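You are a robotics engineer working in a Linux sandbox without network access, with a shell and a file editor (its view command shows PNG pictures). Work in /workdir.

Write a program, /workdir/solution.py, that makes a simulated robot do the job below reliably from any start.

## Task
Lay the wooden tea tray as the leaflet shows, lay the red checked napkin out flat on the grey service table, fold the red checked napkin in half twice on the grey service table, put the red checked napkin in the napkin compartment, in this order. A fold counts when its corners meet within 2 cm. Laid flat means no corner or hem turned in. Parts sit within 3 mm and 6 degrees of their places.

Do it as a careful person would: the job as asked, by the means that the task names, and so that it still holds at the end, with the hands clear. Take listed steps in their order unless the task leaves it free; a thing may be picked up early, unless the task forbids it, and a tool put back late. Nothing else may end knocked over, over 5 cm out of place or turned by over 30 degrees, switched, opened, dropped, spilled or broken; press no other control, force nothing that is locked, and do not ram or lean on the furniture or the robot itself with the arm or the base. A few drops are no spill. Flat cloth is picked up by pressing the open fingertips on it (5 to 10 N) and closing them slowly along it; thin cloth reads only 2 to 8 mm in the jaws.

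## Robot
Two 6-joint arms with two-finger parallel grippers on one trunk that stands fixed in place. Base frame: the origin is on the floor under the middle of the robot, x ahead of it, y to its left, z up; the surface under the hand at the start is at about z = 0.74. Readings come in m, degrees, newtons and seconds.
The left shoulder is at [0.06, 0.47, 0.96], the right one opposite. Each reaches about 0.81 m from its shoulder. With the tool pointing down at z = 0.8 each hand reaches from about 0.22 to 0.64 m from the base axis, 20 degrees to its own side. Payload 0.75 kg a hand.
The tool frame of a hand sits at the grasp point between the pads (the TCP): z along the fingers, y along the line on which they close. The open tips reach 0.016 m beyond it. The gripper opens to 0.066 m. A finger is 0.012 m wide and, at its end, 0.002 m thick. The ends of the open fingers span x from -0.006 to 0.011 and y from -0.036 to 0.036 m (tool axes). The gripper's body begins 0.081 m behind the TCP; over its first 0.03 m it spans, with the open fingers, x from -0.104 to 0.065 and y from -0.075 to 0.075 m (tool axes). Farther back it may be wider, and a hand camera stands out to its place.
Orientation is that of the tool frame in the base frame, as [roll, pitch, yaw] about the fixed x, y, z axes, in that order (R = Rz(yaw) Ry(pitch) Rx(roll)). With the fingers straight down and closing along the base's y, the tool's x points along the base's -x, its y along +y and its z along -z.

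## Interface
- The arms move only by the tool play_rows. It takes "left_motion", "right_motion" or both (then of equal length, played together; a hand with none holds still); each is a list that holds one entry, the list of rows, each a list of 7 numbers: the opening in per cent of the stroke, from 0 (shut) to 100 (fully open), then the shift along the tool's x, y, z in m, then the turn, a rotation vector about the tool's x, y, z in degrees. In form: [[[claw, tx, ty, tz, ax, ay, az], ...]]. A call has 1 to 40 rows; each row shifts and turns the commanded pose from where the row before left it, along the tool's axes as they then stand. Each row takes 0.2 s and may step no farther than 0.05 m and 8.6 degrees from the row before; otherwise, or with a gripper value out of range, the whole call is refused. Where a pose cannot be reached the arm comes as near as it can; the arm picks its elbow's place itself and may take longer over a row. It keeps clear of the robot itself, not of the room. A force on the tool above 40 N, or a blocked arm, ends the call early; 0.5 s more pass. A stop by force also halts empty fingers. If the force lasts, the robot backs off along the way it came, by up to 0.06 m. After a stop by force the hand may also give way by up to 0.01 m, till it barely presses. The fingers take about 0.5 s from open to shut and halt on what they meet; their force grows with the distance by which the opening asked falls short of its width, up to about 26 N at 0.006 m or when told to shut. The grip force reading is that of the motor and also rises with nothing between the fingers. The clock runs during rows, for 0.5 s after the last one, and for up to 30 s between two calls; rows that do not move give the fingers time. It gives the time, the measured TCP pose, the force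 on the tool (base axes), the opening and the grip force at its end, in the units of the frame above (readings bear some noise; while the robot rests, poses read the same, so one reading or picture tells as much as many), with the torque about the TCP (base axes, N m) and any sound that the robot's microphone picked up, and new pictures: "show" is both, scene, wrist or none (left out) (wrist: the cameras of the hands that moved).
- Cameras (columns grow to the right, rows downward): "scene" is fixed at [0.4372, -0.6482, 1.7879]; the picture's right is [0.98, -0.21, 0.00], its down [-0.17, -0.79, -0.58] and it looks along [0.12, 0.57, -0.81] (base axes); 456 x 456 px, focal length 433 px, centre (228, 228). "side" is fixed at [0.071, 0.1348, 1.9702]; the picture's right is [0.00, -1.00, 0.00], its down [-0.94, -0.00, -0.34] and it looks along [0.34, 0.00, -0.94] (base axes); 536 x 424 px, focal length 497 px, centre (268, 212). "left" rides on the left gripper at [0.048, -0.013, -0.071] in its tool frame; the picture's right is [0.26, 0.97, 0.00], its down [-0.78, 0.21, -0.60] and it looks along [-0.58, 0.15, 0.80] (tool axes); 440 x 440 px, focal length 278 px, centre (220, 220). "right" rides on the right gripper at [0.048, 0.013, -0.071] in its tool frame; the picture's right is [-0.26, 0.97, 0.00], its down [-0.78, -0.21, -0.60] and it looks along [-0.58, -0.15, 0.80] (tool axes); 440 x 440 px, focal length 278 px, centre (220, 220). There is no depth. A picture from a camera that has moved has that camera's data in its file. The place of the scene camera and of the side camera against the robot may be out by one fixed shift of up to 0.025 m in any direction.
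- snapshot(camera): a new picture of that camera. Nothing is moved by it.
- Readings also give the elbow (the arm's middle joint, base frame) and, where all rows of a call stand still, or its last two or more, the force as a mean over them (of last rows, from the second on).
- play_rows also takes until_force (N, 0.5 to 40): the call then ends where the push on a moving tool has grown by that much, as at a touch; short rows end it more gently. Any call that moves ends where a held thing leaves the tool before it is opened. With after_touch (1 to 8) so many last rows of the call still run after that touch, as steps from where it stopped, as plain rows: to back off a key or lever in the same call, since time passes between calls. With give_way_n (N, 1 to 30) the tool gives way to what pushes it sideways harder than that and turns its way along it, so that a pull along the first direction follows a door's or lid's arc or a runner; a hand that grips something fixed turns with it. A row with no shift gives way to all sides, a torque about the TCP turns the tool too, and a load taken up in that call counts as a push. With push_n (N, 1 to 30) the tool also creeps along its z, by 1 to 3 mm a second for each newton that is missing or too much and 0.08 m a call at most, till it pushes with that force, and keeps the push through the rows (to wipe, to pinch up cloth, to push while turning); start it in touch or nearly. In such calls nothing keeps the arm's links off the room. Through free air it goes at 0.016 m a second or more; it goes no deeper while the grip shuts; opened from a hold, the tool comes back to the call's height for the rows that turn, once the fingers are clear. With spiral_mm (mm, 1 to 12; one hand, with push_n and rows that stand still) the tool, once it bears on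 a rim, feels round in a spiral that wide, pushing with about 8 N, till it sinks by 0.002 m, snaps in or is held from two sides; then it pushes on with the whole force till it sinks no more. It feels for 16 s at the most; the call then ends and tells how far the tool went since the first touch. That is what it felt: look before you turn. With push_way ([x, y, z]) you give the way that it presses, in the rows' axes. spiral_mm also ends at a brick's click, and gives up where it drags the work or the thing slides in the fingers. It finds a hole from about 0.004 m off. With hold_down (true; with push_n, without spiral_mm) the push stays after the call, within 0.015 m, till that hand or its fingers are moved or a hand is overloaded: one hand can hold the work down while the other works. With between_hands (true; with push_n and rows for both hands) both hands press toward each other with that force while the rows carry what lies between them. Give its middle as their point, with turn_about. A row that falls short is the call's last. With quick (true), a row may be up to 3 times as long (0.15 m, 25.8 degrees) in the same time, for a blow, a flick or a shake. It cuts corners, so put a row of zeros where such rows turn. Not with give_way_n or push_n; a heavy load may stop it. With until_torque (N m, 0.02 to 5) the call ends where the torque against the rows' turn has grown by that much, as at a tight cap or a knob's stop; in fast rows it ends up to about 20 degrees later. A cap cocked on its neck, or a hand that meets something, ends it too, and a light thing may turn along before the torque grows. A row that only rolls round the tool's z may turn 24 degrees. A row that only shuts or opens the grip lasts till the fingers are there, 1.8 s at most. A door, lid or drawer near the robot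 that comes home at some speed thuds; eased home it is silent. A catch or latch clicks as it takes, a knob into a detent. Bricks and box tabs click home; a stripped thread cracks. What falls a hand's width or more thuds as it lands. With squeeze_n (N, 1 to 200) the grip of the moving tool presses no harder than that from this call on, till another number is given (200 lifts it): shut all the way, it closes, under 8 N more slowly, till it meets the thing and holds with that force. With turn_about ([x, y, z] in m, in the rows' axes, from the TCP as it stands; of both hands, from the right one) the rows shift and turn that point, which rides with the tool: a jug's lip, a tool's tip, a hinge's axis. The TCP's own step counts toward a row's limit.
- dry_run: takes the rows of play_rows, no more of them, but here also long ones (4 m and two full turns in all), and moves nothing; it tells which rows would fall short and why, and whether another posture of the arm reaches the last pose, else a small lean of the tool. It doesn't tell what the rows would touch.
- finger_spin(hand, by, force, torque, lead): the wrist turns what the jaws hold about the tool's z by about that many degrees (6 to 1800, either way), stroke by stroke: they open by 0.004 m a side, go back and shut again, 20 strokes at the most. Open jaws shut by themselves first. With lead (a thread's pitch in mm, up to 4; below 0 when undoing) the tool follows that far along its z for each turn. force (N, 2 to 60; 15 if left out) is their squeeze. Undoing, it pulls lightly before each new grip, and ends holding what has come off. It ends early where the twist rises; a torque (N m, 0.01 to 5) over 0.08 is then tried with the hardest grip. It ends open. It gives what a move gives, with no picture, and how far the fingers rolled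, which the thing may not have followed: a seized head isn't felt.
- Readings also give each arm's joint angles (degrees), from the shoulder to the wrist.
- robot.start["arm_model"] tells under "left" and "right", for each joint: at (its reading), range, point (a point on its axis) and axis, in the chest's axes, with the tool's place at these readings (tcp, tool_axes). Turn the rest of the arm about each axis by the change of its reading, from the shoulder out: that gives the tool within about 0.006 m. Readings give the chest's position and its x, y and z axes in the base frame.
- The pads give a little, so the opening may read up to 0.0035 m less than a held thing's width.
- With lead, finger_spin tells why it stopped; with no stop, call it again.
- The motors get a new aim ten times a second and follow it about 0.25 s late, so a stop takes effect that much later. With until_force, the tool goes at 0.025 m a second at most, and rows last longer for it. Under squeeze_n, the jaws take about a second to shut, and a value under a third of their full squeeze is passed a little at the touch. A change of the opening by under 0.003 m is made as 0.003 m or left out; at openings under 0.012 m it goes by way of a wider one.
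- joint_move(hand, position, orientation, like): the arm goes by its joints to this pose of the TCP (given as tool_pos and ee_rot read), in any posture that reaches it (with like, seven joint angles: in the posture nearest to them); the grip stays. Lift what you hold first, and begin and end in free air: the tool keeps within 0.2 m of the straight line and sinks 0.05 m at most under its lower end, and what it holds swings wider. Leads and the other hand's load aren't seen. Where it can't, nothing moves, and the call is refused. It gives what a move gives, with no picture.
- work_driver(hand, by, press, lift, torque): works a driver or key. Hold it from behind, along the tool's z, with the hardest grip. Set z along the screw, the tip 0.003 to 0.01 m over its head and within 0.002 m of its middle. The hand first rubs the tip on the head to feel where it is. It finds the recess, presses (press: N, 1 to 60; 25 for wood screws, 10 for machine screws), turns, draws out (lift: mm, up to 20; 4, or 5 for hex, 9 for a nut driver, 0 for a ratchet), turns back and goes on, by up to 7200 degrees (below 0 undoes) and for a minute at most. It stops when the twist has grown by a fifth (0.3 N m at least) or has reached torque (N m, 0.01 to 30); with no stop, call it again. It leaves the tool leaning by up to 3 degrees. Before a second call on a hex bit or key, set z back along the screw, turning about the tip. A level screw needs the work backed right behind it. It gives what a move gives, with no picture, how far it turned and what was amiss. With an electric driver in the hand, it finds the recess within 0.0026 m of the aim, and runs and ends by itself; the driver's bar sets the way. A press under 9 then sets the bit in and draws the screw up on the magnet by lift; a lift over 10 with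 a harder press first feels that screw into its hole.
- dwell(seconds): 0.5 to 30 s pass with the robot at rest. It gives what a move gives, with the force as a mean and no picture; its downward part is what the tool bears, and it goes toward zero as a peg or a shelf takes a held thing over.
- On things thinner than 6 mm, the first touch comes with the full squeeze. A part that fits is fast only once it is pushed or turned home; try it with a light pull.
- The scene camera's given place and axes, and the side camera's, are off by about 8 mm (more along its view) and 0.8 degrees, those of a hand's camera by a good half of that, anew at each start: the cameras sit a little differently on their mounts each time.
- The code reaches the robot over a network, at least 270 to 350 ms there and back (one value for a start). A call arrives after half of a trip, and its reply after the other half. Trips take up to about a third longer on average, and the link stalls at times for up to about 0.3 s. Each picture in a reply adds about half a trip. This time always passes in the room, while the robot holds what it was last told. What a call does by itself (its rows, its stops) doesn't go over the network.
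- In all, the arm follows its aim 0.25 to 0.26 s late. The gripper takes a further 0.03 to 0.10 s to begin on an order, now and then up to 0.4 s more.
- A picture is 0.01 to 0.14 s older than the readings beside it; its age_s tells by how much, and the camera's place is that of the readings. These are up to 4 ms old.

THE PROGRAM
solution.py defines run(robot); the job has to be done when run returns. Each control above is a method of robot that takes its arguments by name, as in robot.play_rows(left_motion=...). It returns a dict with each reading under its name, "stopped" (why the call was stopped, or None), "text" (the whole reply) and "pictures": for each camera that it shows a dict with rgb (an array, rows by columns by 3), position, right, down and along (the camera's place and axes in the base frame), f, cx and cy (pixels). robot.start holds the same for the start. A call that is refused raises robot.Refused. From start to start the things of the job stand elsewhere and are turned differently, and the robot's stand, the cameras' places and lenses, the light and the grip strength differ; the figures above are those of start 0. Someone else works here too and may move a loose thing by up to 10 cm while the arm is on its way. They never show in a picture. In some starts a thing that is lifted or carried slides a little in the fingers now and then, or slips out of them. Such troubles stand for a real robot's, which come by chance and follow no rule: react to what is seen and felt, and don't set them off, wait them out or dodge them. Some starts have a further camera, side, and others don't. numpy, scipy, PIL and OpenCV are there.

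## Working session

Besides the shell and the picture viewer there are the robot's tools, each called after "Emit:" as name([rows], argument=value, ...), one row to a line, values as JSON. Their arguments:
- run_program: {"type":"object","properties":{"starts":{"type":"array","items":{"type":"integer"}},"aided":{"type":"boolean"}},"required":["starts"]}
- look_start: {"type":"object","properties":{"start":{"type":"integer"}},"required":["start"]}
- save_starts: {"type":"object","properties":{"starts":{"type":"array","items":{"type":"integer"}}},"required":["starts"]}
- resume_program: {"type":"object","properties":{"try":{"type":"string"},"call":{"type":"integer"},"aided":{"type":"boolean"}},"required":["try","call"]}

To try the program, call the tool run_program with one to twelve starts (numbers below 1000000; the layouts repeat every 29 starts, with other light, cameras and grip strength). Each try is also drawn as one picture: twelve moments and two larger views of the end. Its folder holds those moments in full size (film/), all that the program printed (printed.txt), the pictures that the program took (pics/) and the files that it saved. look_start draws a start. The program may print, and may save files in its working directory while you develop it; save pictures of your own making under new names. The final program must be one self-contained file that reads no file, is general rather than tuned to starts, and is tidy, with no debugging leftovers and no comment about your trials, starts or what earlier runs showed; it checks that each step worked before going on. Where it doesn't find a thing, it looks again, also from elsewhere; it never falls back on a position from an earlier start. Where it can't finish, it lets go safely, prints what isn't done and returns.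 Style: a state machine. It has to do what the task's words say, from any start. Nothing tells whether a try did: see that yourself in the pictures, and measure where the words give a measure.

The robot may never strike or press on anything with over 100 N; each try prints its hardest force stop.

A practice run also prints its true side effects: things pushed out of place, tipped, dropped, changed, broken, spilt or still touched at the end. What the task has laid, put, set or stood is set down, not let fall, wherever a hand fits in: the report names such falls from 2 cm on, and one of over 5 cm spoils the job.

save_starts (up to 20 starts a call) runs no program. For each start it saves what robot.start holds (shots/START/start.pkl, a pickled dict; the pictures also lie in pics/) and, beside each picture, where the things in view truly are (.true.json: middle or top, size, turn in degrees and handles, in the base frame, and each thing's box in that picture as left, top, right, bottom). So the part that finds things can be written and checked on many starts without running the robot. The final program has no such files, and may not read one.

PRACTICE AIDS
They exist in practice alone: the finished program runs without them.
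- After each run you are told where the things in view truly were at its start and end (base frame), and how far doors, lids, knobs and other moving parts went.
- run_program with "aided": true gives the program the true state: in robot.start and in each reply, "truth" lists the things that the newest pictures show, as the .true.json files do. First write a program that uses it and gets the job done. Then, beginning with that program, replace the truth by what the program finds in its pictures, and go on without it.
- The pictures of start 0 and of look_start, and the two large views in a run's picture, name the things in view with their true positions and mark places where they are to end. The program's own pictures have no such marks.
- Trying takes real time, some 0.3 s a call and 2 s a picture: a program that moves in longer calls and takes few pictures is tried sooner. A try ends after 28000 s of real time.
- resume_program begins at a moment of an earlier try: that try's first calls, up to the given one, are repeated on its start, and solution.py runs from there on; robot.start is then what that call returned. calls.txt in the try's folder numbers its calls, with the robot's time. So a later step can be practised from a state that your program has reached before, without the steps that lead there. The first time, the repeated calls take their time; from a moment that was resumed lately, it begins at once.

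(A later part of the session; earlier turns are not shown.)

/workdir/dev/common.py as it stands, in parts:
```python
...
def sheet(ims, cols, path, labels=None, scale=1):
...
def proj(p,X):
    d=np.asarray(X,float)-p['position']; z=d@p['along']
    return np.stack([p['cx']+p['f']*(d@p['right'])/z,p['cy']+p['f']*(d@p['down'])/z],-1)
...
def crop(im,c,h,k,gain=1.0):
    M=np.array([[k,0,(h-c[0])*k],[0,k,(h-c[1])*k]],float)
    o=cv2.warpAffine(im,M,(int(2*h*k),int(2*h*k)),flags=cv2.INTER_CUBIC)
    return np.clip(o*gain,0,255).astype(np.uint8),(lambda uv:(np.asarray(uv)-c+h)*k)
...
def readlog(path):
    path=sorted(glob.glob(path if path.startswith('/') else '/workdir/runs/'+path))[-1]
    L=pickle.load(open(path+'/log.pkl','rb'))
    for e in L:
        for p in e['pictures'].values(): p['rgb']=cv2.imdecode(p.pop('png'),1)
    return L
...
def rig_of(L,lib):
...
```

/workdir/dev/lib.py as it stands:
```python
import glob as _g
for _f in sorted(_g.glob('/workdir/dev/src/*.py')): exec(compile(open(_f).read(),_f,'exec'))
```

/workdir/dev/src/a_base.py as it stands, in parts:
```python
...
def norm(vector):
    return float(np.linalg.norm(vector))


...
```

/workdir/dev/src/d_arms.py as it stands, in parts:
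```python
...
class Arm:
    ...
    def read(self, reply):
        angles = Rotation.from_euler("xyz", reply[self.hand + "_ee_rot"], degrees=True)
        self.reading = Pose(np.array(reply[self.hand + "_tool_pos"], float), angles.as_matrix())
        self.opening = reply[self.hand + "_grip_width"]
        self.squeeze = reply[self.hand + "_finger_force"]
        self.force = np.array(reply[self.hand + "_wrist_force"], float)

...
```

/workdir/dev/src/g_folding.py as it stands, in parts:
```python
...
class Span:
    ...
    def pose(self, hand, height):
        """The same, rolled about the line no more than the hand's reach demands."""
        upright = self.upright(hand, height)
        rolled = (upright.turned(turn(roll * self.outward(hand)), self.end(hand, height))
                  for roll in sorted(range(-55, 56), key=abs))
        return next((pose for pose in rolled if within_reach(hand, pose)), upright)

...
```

```bash
cd /workdir/runs; cat 008_start9/solution.py | sed -n 1,200p | tail -60 | cut -c1-260; for s in 8 9 15 17 21 25; do echo == $s; grep top 008_start$s/out.txt | sed -e 's/\[\[.*\]\] //'; done
```

```text
import sys; sys.path.insert(0,'/workdir/dev')
from harness import wrap as hwrap
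from xp import *
def main(robot):
    s=X(robot); s.calib(); rig=s.rig; k=start_no()
    s.snap('start'); C=s.C(); C[:,2]=TABLE_Z
    o=np.argsort(C[:,1]); ML,MR=C[o[2:]].mean(0),C[o[:2]].mean(0); v=unit(ML-MR); u=np.cross(v,UP)
    width,push,lean={8:(.04,7,0),9:(.03,7,0),15:(.04,5,0),17:(.04,7,15),21:(.05,7,0),25:(.025,9,0)}[k%29]
    G={'left':tip_pose(ML-.02*v,level_axes(bearing(-v),lean)),'right':tip_pose(MR+.02*v,level_axes(bearing(v),lean))}
    ok=s.pinch(G,width,push); s.snap('pinched')
    s.hang_lay(G,-u,'F1',back=.05)
    C=s.C(); C[:,2]=TABLE_Z; o=np.argsort(C[:,1]); A,B=C[o[2:]].mean(0),C[o[:2]].mean(0); v=unit(A-B); u=np.cross(v,UP)
    M=(A+B)/2-.08*u
    G={'left':tip_pose(M,level_axes(bearing(u),0))}
    ok=s.pinch(G,width,push,tag='pinch2'); s.snap('pinched2')
    s.hang_lay(G,v,'F2',back=.02)
    print('done')
run=hwrap(main)
== 8
start top 0.745 open 1.0 d [323, 323, 323, 323, 461, 451]
pinched top 0.757 open 0.95 d [324, 310, 324, 280, 444, 431]
F1 hang top 0.933 open 0.51 d [284, 294, 250, 45, 273, 239]
F1 mid top 0.839 open 0.48 d [232, 292, 215, 58, 267, 203]
F1 low top 0.769 open 0.5 d [226, 265, 202, 82, 275, 172]
F1 done top 0.77 open 0.5 d [227, 265, 201, 84, 277, 172]
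pinched2 top 0.768 open 0.48 d [218, 263, 198, 84, 276, 169]
F2 hang top 0.92 open 0.23 d [83, 174, 119, 87, 196, 98]
F2 mid top 0.838 open 0.29 d [84, 168, 134, 84, 200, 115]
F2 low top 0.779 open 0.3 d [93, 131, 134, 96, 192, 118]
F2 done top 0.779 open 0.3 d [93, 135, 136, 96, 195, 118]
== 9
start top 0.742 open 1.0 d [322, 323, 323, 323, 461, 452]
pinched top 0.745 open 1.0 d [324, 315, 323, 316, 456, 447]
F1 hang top 0.742 open 1.0 d [324, 316, 323, 317, 457, 447]
F1 mid top 0.742 open 1.0 d [324, 316, 323, 317, 457, 447]
F1 low top 0.742 open 1.0 d [324, 316, 323, 317, 457, 447]
F1 done top 0.742 open 1.0 d [324, 316, 323, 317, 457, 447]
pinched2 top 0.754 open 1.0 d [308, 323, 324, 322, 455, 447]
F2 hang top 0.751 open 1.0 d [309, 323, 324, 322, 455, 447]
F2 mid top 0.751 open 1.0 d [309, 323, 324, 322, 455, 447]
F2 low top 0.751 open 1.0 d [309, 323, 324, 322, 455, 447]
F2 done top 0.751 open 1.0 d [309, 323, 324, 322, 455, 447]
== 15
start top 0.746 open 1.0 d [323, 323, 323, 323, 461, 452]
pinched top 0.761 open 0.89 d [325, 265, 323, 282, 427, 422]
F1 hang top 0.938 open 0.16 d [305, 45, 320, 23, 326, 301]
F1 mid top 0.845 open 0.36 d [299, 64, 320, 27, 325, 299]
F1 low top 0.767 open 0.53 d [301, 38, 324, 33, 325, 304]
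F1 done top 0.76 open 0.58 d [303, 41, 324, 31, 326, 304]
pinched2 top 0.763 open 0.57 d [294, 42, 319, 30, 318, 298]
F2 hang top 0.763 open 0.57 d [294, 42, 320, 30, 318, 299]
F2 mid top 0.763 open 0.57 d [294, 42, 320, 30, 318, 299]
F2 low top 0.763 open 0.57 d [294, 42, 320, 30, 318, 299]
F2 done top 0.763 open 0.57 d [294, 42, 320, 30, 318, 299]
== 17
start top 0.742 open 1.0 d [323, 324, 323, 323, 462, 452]
pinched top 0.757 open 0.97 d [324, 280, 323, 315, 443, 435]
F1 hang top 0.931 open 0.53 d [261, 30, 280, 300, 264, 252]
F1 mid top 0.839 open 0.55 d [252, 60, 296, 302, 246, 241]
F1 low top 0.775 open 0.57 d [237, 68, 294, 286, 256, 227]
F1 done top 0.775 open 0.57 d [237, 68, 294, 286, 256, 227]
pinched2 top 0.773 open 0.55 d [231, 73, 296, 285, 248, 224]
F2 hang top 0.932 open 0.25 d [62, 51, 123, 195, 110, 146]
F2 mid top 0.839 open 0.22 d [61, 53, 97, 194, 103, 149]
F2 low top 0.781 open 0.23 d [59, 52, 90, 165, 86, 113]
F2 done top 0.779 open 0.24 d [59, 51, 91, 168, 86, 115]
== 21
start top 0.742 open 1.0 d [322, 323, 323, 323, 461, 452]
pinched top 0.757 open 0.92 d [324, 286, 323, 281, 435, 426]
F1 hang top 0.94 open 0.09 d [323, 9, 310, 28, 328, 305]
F1 mid top 0.843 open 0.27 d [322, 15, 308, 14, 321, 309]
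F1 low top 0.767 open 0.49 d [324, 9, 321, 13, 332, 313]
F1 done top 0.756 open 0.53 d [324, 9, 322, 13, 333, 313]
pinched2 top 0.776 open 0.46 d [292, 7, 286, 14, 298, 280]
F2 hang top 0.942 open 0.16 d [174, 102, 38, 76, 110, 124]
F2 mid top 0.85 open 0.23 d [177, 107, 81, 37, 116, 154]
F2 low top 0.796 open 0.25 d [138, 134, 68, 32, 97, 139]
F2 done top 0.795 open 0.25 d [139, 134, 69, 32, 98, 140]
== 25
start top 0.742 open 1.0 d [324, 323, 323, 323, 462, 452]
pinched top 0.744 open 1.0 d [323, 313, 324, 315, 456, 446]
  hang ('l', 'tip [496.6 230.6  38.6]', 0.0, 6.4, 'F-2') ('r', 'tip [443.8 -50.4  36.8]', 0.0, 8.6, 'F-2') stopped in row 4 (left hand): the held thing left the tool; the comman
F1 hang top 0.742 open 1.0 d [324, 317, 323, 316, 457, 447]
F1 mid top 0.742 open 1.0 d [324, 317, 323, 316, 457, 447]
F1 low top 0.742 open 1.0 d [324, 317, 323, 316, 457, 447]
F1 done top 0.742 open 1.0 d [324, 317, 323, 316, 457, 447]
pinched2 top 0.758 open 1.0 d [304, 321, 324, 321, 452, 445]
F2 hang top 0.753 open 1.0 d [309, 320, 324, 321, 455, 446]
F2 mid top 0.753 open 1.0 d [309, 320, 324, 321, 455, 446]
F2 low top 0.753 open 1.0 d [309, 320, 324, 321, 455, 446]
F2 done top 0.753 open 1.0 d [309, 320, 324, 321, 455, 446]
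```

```bash
cd /workdir/runs; cat 009_start9/solution.py | tail -45 | cut -c1-260; for s in 8 9 15 17 21 25; do echo == $s; grep top 009_start$s/out.txt | sed -e 's/\[\[.*\]\] //'; done
```

```text
import sys; sys.path.insert(0,'/workdir/dev')
from harness import wrap as hwrap
from xp import *
def main(robot):
    s=X(robot); s.calib(); rig=s.rig; k=start_no()
    s.snap('start'); C=s.C(); C[:,2]=TABLE_Z
    o=np.argsort(C[:,1]); ML,MR=C[o[2:]].mean(0),C[o[:2]].mean(0); b0=bearing(ML-MR); c0=(ML+MR)/2+.007*heading(b0)*-1
    width,push,b3={8:(.055,7,90),9:(.06,7,135),15:(.05,7,90),17:(.055,5,135),21:(.055,9,135),25:(.066,7,90),19:(.055,7,135),3:(.05,7,90)}[k%29]
    sep=.275
    ok=s.pinch(pair(c0,b0,sep,0,(8,8)),width,push); s.snap('pinched')
    if not ok: print('no pinch'); return
    sep=norm(rig['left'].pose(TIP)-rig['right'].pose(TIP))
    x0=max(.27,s.tray.p[0]-.176); end=np.array([x0+.025,.065]); K=lay(end,96,sep,(10,25),(0,5),25,10,.25,.16)
    s.keys([pair(c0,b0,sep,.04,(8,8)),pair(c0,b0,sep,.16,(12,18),12),K[0]],'F1 hang',rest=1)
    s.keys(K[1:3],'F1 mid'); s.keys(K[3:],'F1 low',rest=1); s.let_go(K[-1],'F1 done')
    C=s.C(); C[:,2]=TABLE_Z; o=np.argsort(C[:,1]); A,B=C[o[2:]].mean(0),C[o[:2]].mean(0); b2=bearing(A-B)-90; u=heading(b2)
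    crease=at_height(end,TABLE_Z)-.018*u; M=(A+B)/2; depth=(M-crease)@u
    far=M-.025*u; near=M-(depth-.02)*u; sep=norm(far-near); c=(far+near)/2; print('F2 sep',sep)
    ok=s.pinch(pair(c,b2,sep,0,(10,35)),width,push,tag='pinch2'); s.snap('pinched2')
    if not ok: print('no pinch2'); return
    sep=norm(rig['left'].pose(TIP)-rig['right'].pose(TIP))
    K=lay([x0+.025,.02],90,sep,(23,23),(22,22),25,0,.24,.16) if b3==90 else lay([x0+.05,-.02],115,sep,(25,24),(23,22),35,0,.22,.16)
    c1=(K[0]['left'](TIP)+K[0]['right'](TIP))/2; b3=90 if b3==90 else 115; l3=np.array((23,23))
    H=[pair(c,b2,sep,.04,(10,35)),pair(c+[-.02,-.02,0],b2+15,sep,.16,(10,35))]
    for a in (.25,.5,.75): H.append(pair((c+[-.02,-.02,0])*(1-a*a)+c1*a*a,(b2+15)*(1-a)+b3*a,sep,.16,np.array((10,35))*(1-a)+l3*a,25*a*a))
    s.keys(H+[K[0]],'F2 hang',rest=1)
    s.keys(K[1:3],'F2 mid'); s.keys(K[3:],'F2 low',rest=1); s.let_go(K[-1],'F2 done')
    d=heading(b3+90); spine=(K[-1]['left'](TIP)+K[-1]['right'](TIP))/2+.015*d; P=at_height(spine-(width/2+.008)*d,TABLE_Z)
    def one(p,b,z,tilt=0): return {'right':tip_pose(at_height(p,TABLE_Z+z),turn(heading(b)*-tilt)@level_axes(b,0 if abs(b)<60 and b3!=90 and tilt else 5))}
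    f=90 if b3==90 else b3-180
    ok=s.pinch(one(P,f,0),width,push,tag='pinch3'); s.snap('pinched3')
    if not ok: print('no pinch3'); return
    c=s.tray(COMPARTMENT); Y=np.array([0,1,0])*(-1 if b3==90 else 1); t=15 if b3==90 else -10
    if b3==90: K=[one(P,f,.04),one(P,f,.17),one(c,45,.18),one(c+.13*Y,0,.17)]
    else: K=[one(P+.02*d,f,.04),one(c+.16*Y,-20,.08),one(c+.10*Y,0,.08,t)]
    s.keys(K,'C hang',rest=1)
    s.keys([one(c+.03*Y,0,.09 if b3==90 else .07,t/2)],'C mid'); K=[one(c-.04*Y,0,.045,t/2),one(c-.07*Y,0,.022,t/2)]; s.keys(K,'C low',rest=1); s.let_go(K[-1],'C done')
    print('done')
run=hwrap(main)
== 8
start top 0.745 open 1.0 d [323, 323, 323, 323, 461, 451]
pinched top 0.758 open 0.88 d [324, 285, 322, 259, 429, 416]
F1 hang top 0.903 open 0.14 d [322, 25, 315, 25, 339, 299]
F1 mid top 0.834 open 0.41 d [324, 27, 305, 46, 351, 278]
F1 low top 0.768 open 0.52 d [324, 26, 306, 44, 350, 280]
F1 done top 0.767 open 0.53 d [324, 26, 308, 42, 349, 282]
pinched2 top 0.771 open 0.48 d [276, 24, 265, 36, 301, 241]
== 9
start top 0.742 open 1.0 d [322, 323, 323, 323, 461, 452]
pinched top 0.758 open 0.91 d [324, 286, 323, 277, 434, 424]
F1 hang top 0.908 open 0.13 d [323, 27, 323, 41, 348, 296]
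F1 mid top 0.841 open 0.44 d [323, 32, 323, 65, 355, 293]
F1 low top 0.768 open 0.56 d [324, 24, 323, 44, 347, 301]
F1 done top 0.76 open 0.56 d [324, 24, 324, 43, 347, 302]
pinched2 top 0.773 open 0.47 d [282, 19, 261, 45, 290, 254]
F2 hang top 0.907 open 0.14 d [85, 101, 17, 137, 151, 85]
F2 mid top 0.853 open 0.24 d [99, 112, 57, 82, 138, 75]
  F2 low ('l', 'tip [301.3  39.1   2.6]', 0.008, 24.1, 'F4') ('r', 'tip [346.4 -54.   30. ]', 0.0024, 14.6, 'F0') stopped in row 10 (right hand): the force on the tool passed its limit
F2 low top 0.778 open 0.33 d [69, 106, 53, 72, 125, 67]
F2 done top 0.782 open 0.36 d [69, 105, 53, 73, 125, 67]
pinched3 top 0.775 open 0.31 d [59, 95, 48, 72, 119, 65]
C hang top 0.839 open 0.21 d [68, 72, 59, 53, 105, 28]
C mid top 0.834 open 0.24 d [72, 71, 60, 80, 135, 42]
C low top 0.79 open 0.26 d [71, 63, 56, 78, 132, 27]
C done top 0.793 open 0.27 d [72, 66, 56, 81, 134, 29]
== 15
start top 0.746 open 1.0 d [323, 323, 323, 323, 461, 452]
pinched top 0.756 open 0.92 d [325, 286, 323, 281, 437, 423]
F1 hang top 0.909 open 0.11 d [323, 28, 321, 16, 327, 317]
F1 mid top 0.842 open 0.4 d [324, 11, 322, 9, 329, 316]
F1 low top 0.77 open 0.52 d [324, 8, 323, 9, 332, 315]
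F1 done top 0.756 open 0.53 d [324, 8, 323, 9, 332, 315]
pinched2 top 0.765 open 0.43 d [284, 3, 269, 17, 286, 267]
F2 hang top 0.918 open 0.1 d [25, 24, 43, 18, 48, 21]
  F2 mid ('l', 'tip [454.9  66.   79.6]', 0.0029, 24.8, 'F0') ('r', 'tip [460.1 -35.9 112.7]', 0.0022, 30.5, 'F-0') stopped in row 6 (left hand): the arm was blocked; the commanded pose 
F2 mid top 0.869 open 0.15 d [34, 12, 36, 5, 40, 30]
F2 low top 0.786 open 0.24 d [32, 11, 34, 4, 38, 29]
F2 done top 0.783 open 0.26 d [30, 9, 29, 5, 33, 26]
pinched3 top 0.778 open 0.24 d [20, 16, 16, 7, 19, 14]
C hang top 0.921 open 0.25 d [123, 66, 87, 135, 173, 72]
C mid top 0.851 open 0.21 d [123, 38, 58, 132, 148, 75]
C low top 0.785 open 0.22 d [134, 57, 56, 127, 84, 76]
C done top 0.787 open 0.24 d [134, 57, 56, 127, 84, 76]
== 17
start top 0.742 open 1.0 d [323, 324, 323, 323, 462, 452]
pinched top 0.758 open 0.87 d [323, 285, 323, 253, 424, 416]
F1 hang top 0.912 open 0.12 d [323, 25, 318, 17, 331, 310]
F1 mid top 0.85 open 0.37 d [323, 19, 323, 37, 342, 305]
F1 low top 0.773 open 0.51 d [325, 18, 323, 31, 343, 305]
F1 done top 0.776 open 0.53 d [324, 19, 323, 31, 343, 304]
pinched2 top 0.759 open 0.47 d [286, 13, 282, 23, 299, 269]
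F2 hang top 0.915 open 0.1 d [53, 17, 46, 21, 61, 38]
F2 mid top 0.858 open 0.16 d [4, 16, 13, 4, 14, 5]
F2 low top 0.783 open 0.25 d [35, 16, 14, 34, 20, 6]
F2 done top 0.776 open 0.27 d [34, 16, 12, 31, 19, 5]
pinched3 top 0.775 open 0.24 d [36, 6, 2, 30, 30, 6]
C hang top 0.845 open 0.21 d [39, 6, 7, 28, 33, 12]
C mid top 0.838 open 0.23 d [36, 5, 14, 20, 33, 18]
C low top 0.79 open 0.25 d [41, 5, 14, 22, 36, 19]
C done top 0.779 open 0.26 d [40, 5, 13, 22, 35, 18]
== 21
start top 0.742 open 1.0 d [322, 323, 323, 323, 461, 452]
pinched top 0.757 open 0.9 d [324, 280, 323, 279, 434, 421]
F1 hang top 0.907 open 0.11 d [324, 27, 319, 16, 327, 316]
F1 mid top 0.837 open 0.39 d [324, 12, 323, 5, 329, 319]
F1 low top 0.769 open 0.52 d [324, 12, 324, 6, 330, 318]
F1 done top 0.758 open 0.54 d [324, 13, 324, 6, 330, 318]
pinched2 top 0.764 open 0.44 d [280, 6, 273, 8, 281, 272]
F2 hang top 0.91 open 0.13 d [57, 62, 40, 101, 108, 75]
F2 mid top 0.858 open 0.2 d [63, 43, 57, 51, 69, 82]
F2 low top 0.783 open 0.28 d [31, 53, 31, 57, 30, 76]
F2 done top 0.777 open 0.31 d [31, 53, 30, 55, 30, 76]
pinched3 top 0.777 open 0.27 d [24, 53, 25, 71, 47, 74]
C hang top 0.85 open 0.23 d [40, 58, 8, 92, 86, 66]
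C mid top 0.846 open 0.24 d [47, 65, 9, 91, 83, 72]
C low top 0.803 open 0.27 d [41, 60, 13, 101, 89, 70]
C done top 0.793 open 0.29 d [41, 60, 13, 101, 89, 70]
== 25
start top 0.742 open 1.0 d [324, 323, 323, 323, 462, 452]
pinched top 0.759 open 0.87 d [324, 283, 322, 247, 426, 409]
F1 hang top 0.911 open 0.12 d [322, 6, 312, 14, 323, 311]
F1 mid top 0.841 open 0.39 d [324, 8, 320, 10, 330, 314]
F1 low top 0.773 open 0.5 d [324, 8, 320, 12, 332, 312]
F1 done top 0.759 open 0.52 d [324, 7, 321, 10, 332, 314]
pinched2 top 0.769 open 0.44 d [279, 7, 263, 16, 278, 263]
F2 hang top 0.916 open 0.11 d [86, 99, 9, 82, 88, 91]
  F2 mid ('l', 'tip [458.6  66.9  80.8]', 0.0099, 21.2, 'F-0') ('r', 'tip [468.6 -36.3 116.5]', 0.0024, 23.0, 'F0') stopped in row 6 (left hand): the arm was blocked (hand on the other a
F2 mid top 0.869 open 0.17 d [89, 105, 33, 71, 104, 89]
F2 low top 0.781 open 0.29 d [60, 101, 29, 49, 77, 85]
F2 done top 0.772 open 0.32 d [60, 101, 30, 50, 78, 86]
pinched3 top 0.777 open 0.26 d [55, 86, 25, 48, 72, 74]
C hang top 0.932 open 0.11 d [21, 60, 13, 65, 68, 60]
C mid top 0.855 open 0.17 d [3, 75, 21, 77, 73, 79]
C low top 0.789 open 0.24 d [8, 66, 17, 65, 61, 67]
C done top 0.787 open 0.25 d [6, 65, 17, 65, 61, 67]
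```

```bash
cd /workdir/runs; cat 010_start9/solution.py | tail -45 | cut -c1-280; for s in 8 9 15 17 21 25 37 38 44 46 50 54; do echo == $s $(head -1 010_start$s/out.txt | cut -c1-60); grep 'done.*top' 010_start$s/out.txt | sed -e 's/\[\[.*\]\] //'; done
```

```text
import sys; sys.path.insert(0,'/workdir/dev')
from harness import wrap as hwrap
from xp import *
def main(robot):
    s=X(robot); s.calib(); rig=s.rig; k=start_no()
    s.hover('start',(.42,.05)); C=s.C(); C[:,2]=TABLE_Z
    o=np.argsort(C[:,1]); ML,MR=C[o[2:]].mean(0),C[o[:2]].mean(0); b0=bearing(ML-MR); c0=(ML+MR)/2-.004*heading(b0)
    width,push={8:(.045,5),9:(.045,5),15:(.045,8),17:(.045,8),21:(.055,5),25:(.055,5),37:(.055,8),38:(.055,8),44:(.045,11),46:(.05,3),50:(.04,6),54:(.04,9)}[k]
    sep=.28
    ok=s.pinch(pair(c0,b0,sep,0,(8,8),free=False),width,push); s.snap('pinched')
    if not ok: print('no pinch'); return
    sep=norm(s.tips['left']-s.tips['right'])
    x0=max(.27,s.tray.p[0]-.176); end=np.array([x0+.03,.065]); way=heading(186); K=lay(end,way,96,sep,(10,25),(0,5),.25,.16)
    s.keys([pair(c0,b0,sep,.16,(12,18)),K[0]],'F1 hang',rest=1)
    s.keys(K[1:],'F1 low',rest=1); s.let_go(K[-1],way,'F1 done'); s.hover('F1 done')
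    C=s.C(); C[:,2]=TABLE_Z; o=np.argsort(C[:,1]); A,B=C[o[2:]].mean(0),C[o[:2]].mean(0); b2=bearing(A-B)-90; u=heading(b2)
    M=(A+B)/2; depth=.152
    if MOCK: b2=6; u=heading(6); M=at_height(end,TABLE_Z)+.135*u
    far=M-.02*u; near=M-(depth-.012)*u; sep=norm(far-near); c=(far+near)/2
    L=(8,33)
    ok=s.pinch(pair(c,b2,sep,0,L,True,False),width,push,tag='pinch2'); s.snap('pinched2')
    if not ok: print('no pinch2'); return
    sep=norm(s.tips['left']-s.tips['right']); way=heading(b2-90)
    K=lay(c+.125*way,way,b2,sep,L,L,.23,.16,True)
    s.keys([pair(c,b2,sep,.16,L,True),K[0]],'F2 hang',rest=1)
    s.keys(K[1:],'F2 low',rest=1); s.let_go(K[-1],way,'F2 done'); s.hover('F2 done',(.36,.0))
    rig.go('left',PARKED['left'])
    spine=c+(.125+.015)*way; P=at_height(spine-(width/2+.01)*way,TABLE_Z)
    def one(p,z,b=0): return {'right':tip_pose(at_height(p,TABLE_Z+z),level_axes(b,5))}
    ok=s.pinch(one(P,0,b2),width,push,tag='pinch3'); s.snap('pinched3')
    if not ok: print('no pinch3'); return
    c=s.tray(COMPARTMENT); Y=np.array([0,1,0])
    s.keys([one(c+.15*Y,.06),one(c+.06*Y,.06)],'C hang')
    K=[one(c-.02*Y,.045),one(c-.07*Y,.022)]; s.keys(K,'C low',rest=1); s.let_go(K[-1],-.6*Y,'C done')
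    rig.go('right',viewpoint(rig['right'],c,.28,0,0),opening=FULL_OPENING,rest=1,show=True); rig.go('right',PARKED['right']); s.snap('C done')
    print('done')
run=hwrap(main)
== 8 start [[0.254, 0.235], [0.279, -0.087], [0.601, -0.069], [0.
F1 done top 0.756 open 0.53 d [324, 8, 323, 8, 331, 315]
F2 done top 0.769 open 0.36 d [157, 149, 37, 164, 201, 128]
C done top 0.792 open 0.33 d [13, 168, 26, 146, 158, 158]
== 9 start [[0.236, 0.186], [0.317, -0.126], [0.631, -0.052], [0.
F1 done top 0.756 open 0.54 d [324, 7, 322, 7, 330, 317]
F2 done top 0.773 open 0.37 d [108, 190, 14, 206, 213, 190]
C done top 0.786 open 0.35 d [109, 185, 67, 150, 116, 182]
== 15 start [[0.267, 0.196], [0.339, -0.119], [0.655, -0.053], [0.
F1 done top 0.757 open 0.53 d [324, 11, 322, 6, 328, 319]
== 17 start [[0.209, 0.225], [0.289, -0.088], [0.604, -0.014], [0.
F1 done top 0.757 open 0.54 d [324, 10, 323, 11, 332, 315]
F2 done top 0.771 open 0.36 d [102, 149, 12, 157, 159, 156]
C done top 0.784 open 0.37 d [56, 179, 47, 173, 157, 182]
== 21 start [[0.279, 0.287], [0.294, -0.035], [0.617, -0.027], [0.
F1 done top 0.757 open 0.55 d [323, 9, 322, 14, 332, 314]
F2 done top 0.77 open 0.34 d [80, 128, 9, 134, 128, 137]
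C done top 0.792 open 0.29 d [11, 115, 6, 100, 105, 110]
== 25 start [[0.337, 0.285], [0.276, -0.033], [0.592, -0.1], [0.65
F1 done top 0.759 open 0.54 d [323, 23, 324, 23, 342, 305]
F2 done top 0.767 open 0.32 d [75, 102, 14, 101, 93, 100]
C done top 0.779 open 0.26 d [5, 83, 39, 63, 85, 60]
== 37 right tray 1.0 0.9272727272727272 0.9387755102040817
F1 done top 0.757 open 0.54 d [324, 16, 323, 9, 329, 319]
F2 done top 0.765 open 0.28 d [7, 19, 2, 22, 22, 19]
C done top 0.783 open 0.34 d [26, 21, 99, 93, 47, 95]
== 38 right tray 0.9940828402366864 0.7681818181818182 0.971153846
F1 done top 0.756 open 0.54 d [324, 7, 323, 6, 329, 318]
F2 done top 0.767 open 0.37 d [116, 191, 13, 136, 148, 180]
C done top 0.794 open 0.36 d [110, 183, 91, 114, 94, 139]
== 44 right tray 1.0 0.8136363636363636 0.9519230769230769
F1 done top 0.755 open 0.53 d [324, 10, 324, 13, 333, 314]
F2 done top 0.767 open 0.35 d [119, 105, 10, 214, 213, 109]
C done top 0.791 open 0.28 d [75, 79, 34, 185, 152, 112]
== 46 right tray 1.0 0.8272727272727273 0.9519230769230769
F1 done top 0.756 open 0.54 d [324, 7, 323, 9, 331, 317]
F2 done top 0.77 open 0.33 d [85, 110, 11, 89, 93, 116]
C done top 0.777 open 0.34 d [16, 104, 52, 109, 101, 108]
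== 50 right tray 1.0 0.7 0.9615384615384616
F1 done top 0.756 open 0.54 d [323, 11, 323, 4, 327, 319]
F2 done top 0.776 open 0.34 d [106, 155, 17, 153, 160, 159]
== 54 right tray 1.0 0.8136363636363636 0.883495145631068
F1 done top 0.756 open 0.53 d [324, 7, 323, 7, 330, 317]
F2 done top 0.771 open 0.37 d [159, 106, 44, 225, 254, 96]
C done top 0.792 open 0.3 d [121, 125, 44, 205, 239, 86]
```

```bash
cd /workdir/dev; python3 - <<'E'
from common import *
from lib import *
ims=[]
for s,tag in((9,'pinched2'),(38,'pinched2'),(8,'pinched2'),(54,'pinched2'),(17,'pinched2'),(46,'pinched2')):
    L=readlog(f'012_start{s}'); rig=rig_of(L,globals()); e=[e for e in L if e['tag']==tag and 'scene' in e['pictures']][-1]; p=e['pictures']['scene']
    for h in HANDS: rig[h].read(e)
    c=(rig['left'].pose.p+rig['right'].pose.p)/2+[0,0,.08]; u=proj(p,c); d=np.linalg.norm(p['position']-c); hh=p['f']*.24/d
    im,T=crop(p['rgb'],u,hh,260/hh,1.6)
    for h,col in zip(HANDS,((0,255,0),(255,255,0))):
        B=np.array([[x,y,z] for z in(-.081,-.111) for x,y in((-.104,-.075),(-.104,.075),(.065,.075),(.065,-.075))]); U=T(proj(p,rig[h].pose(B))).astype(int)
        cv2.polylines(im,[U[:4],U[4:]],True,col,1)
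    ims.append(im)
sheet(ims,3,'/workdir/view/a.png')
E
```

```text
(no output)
```

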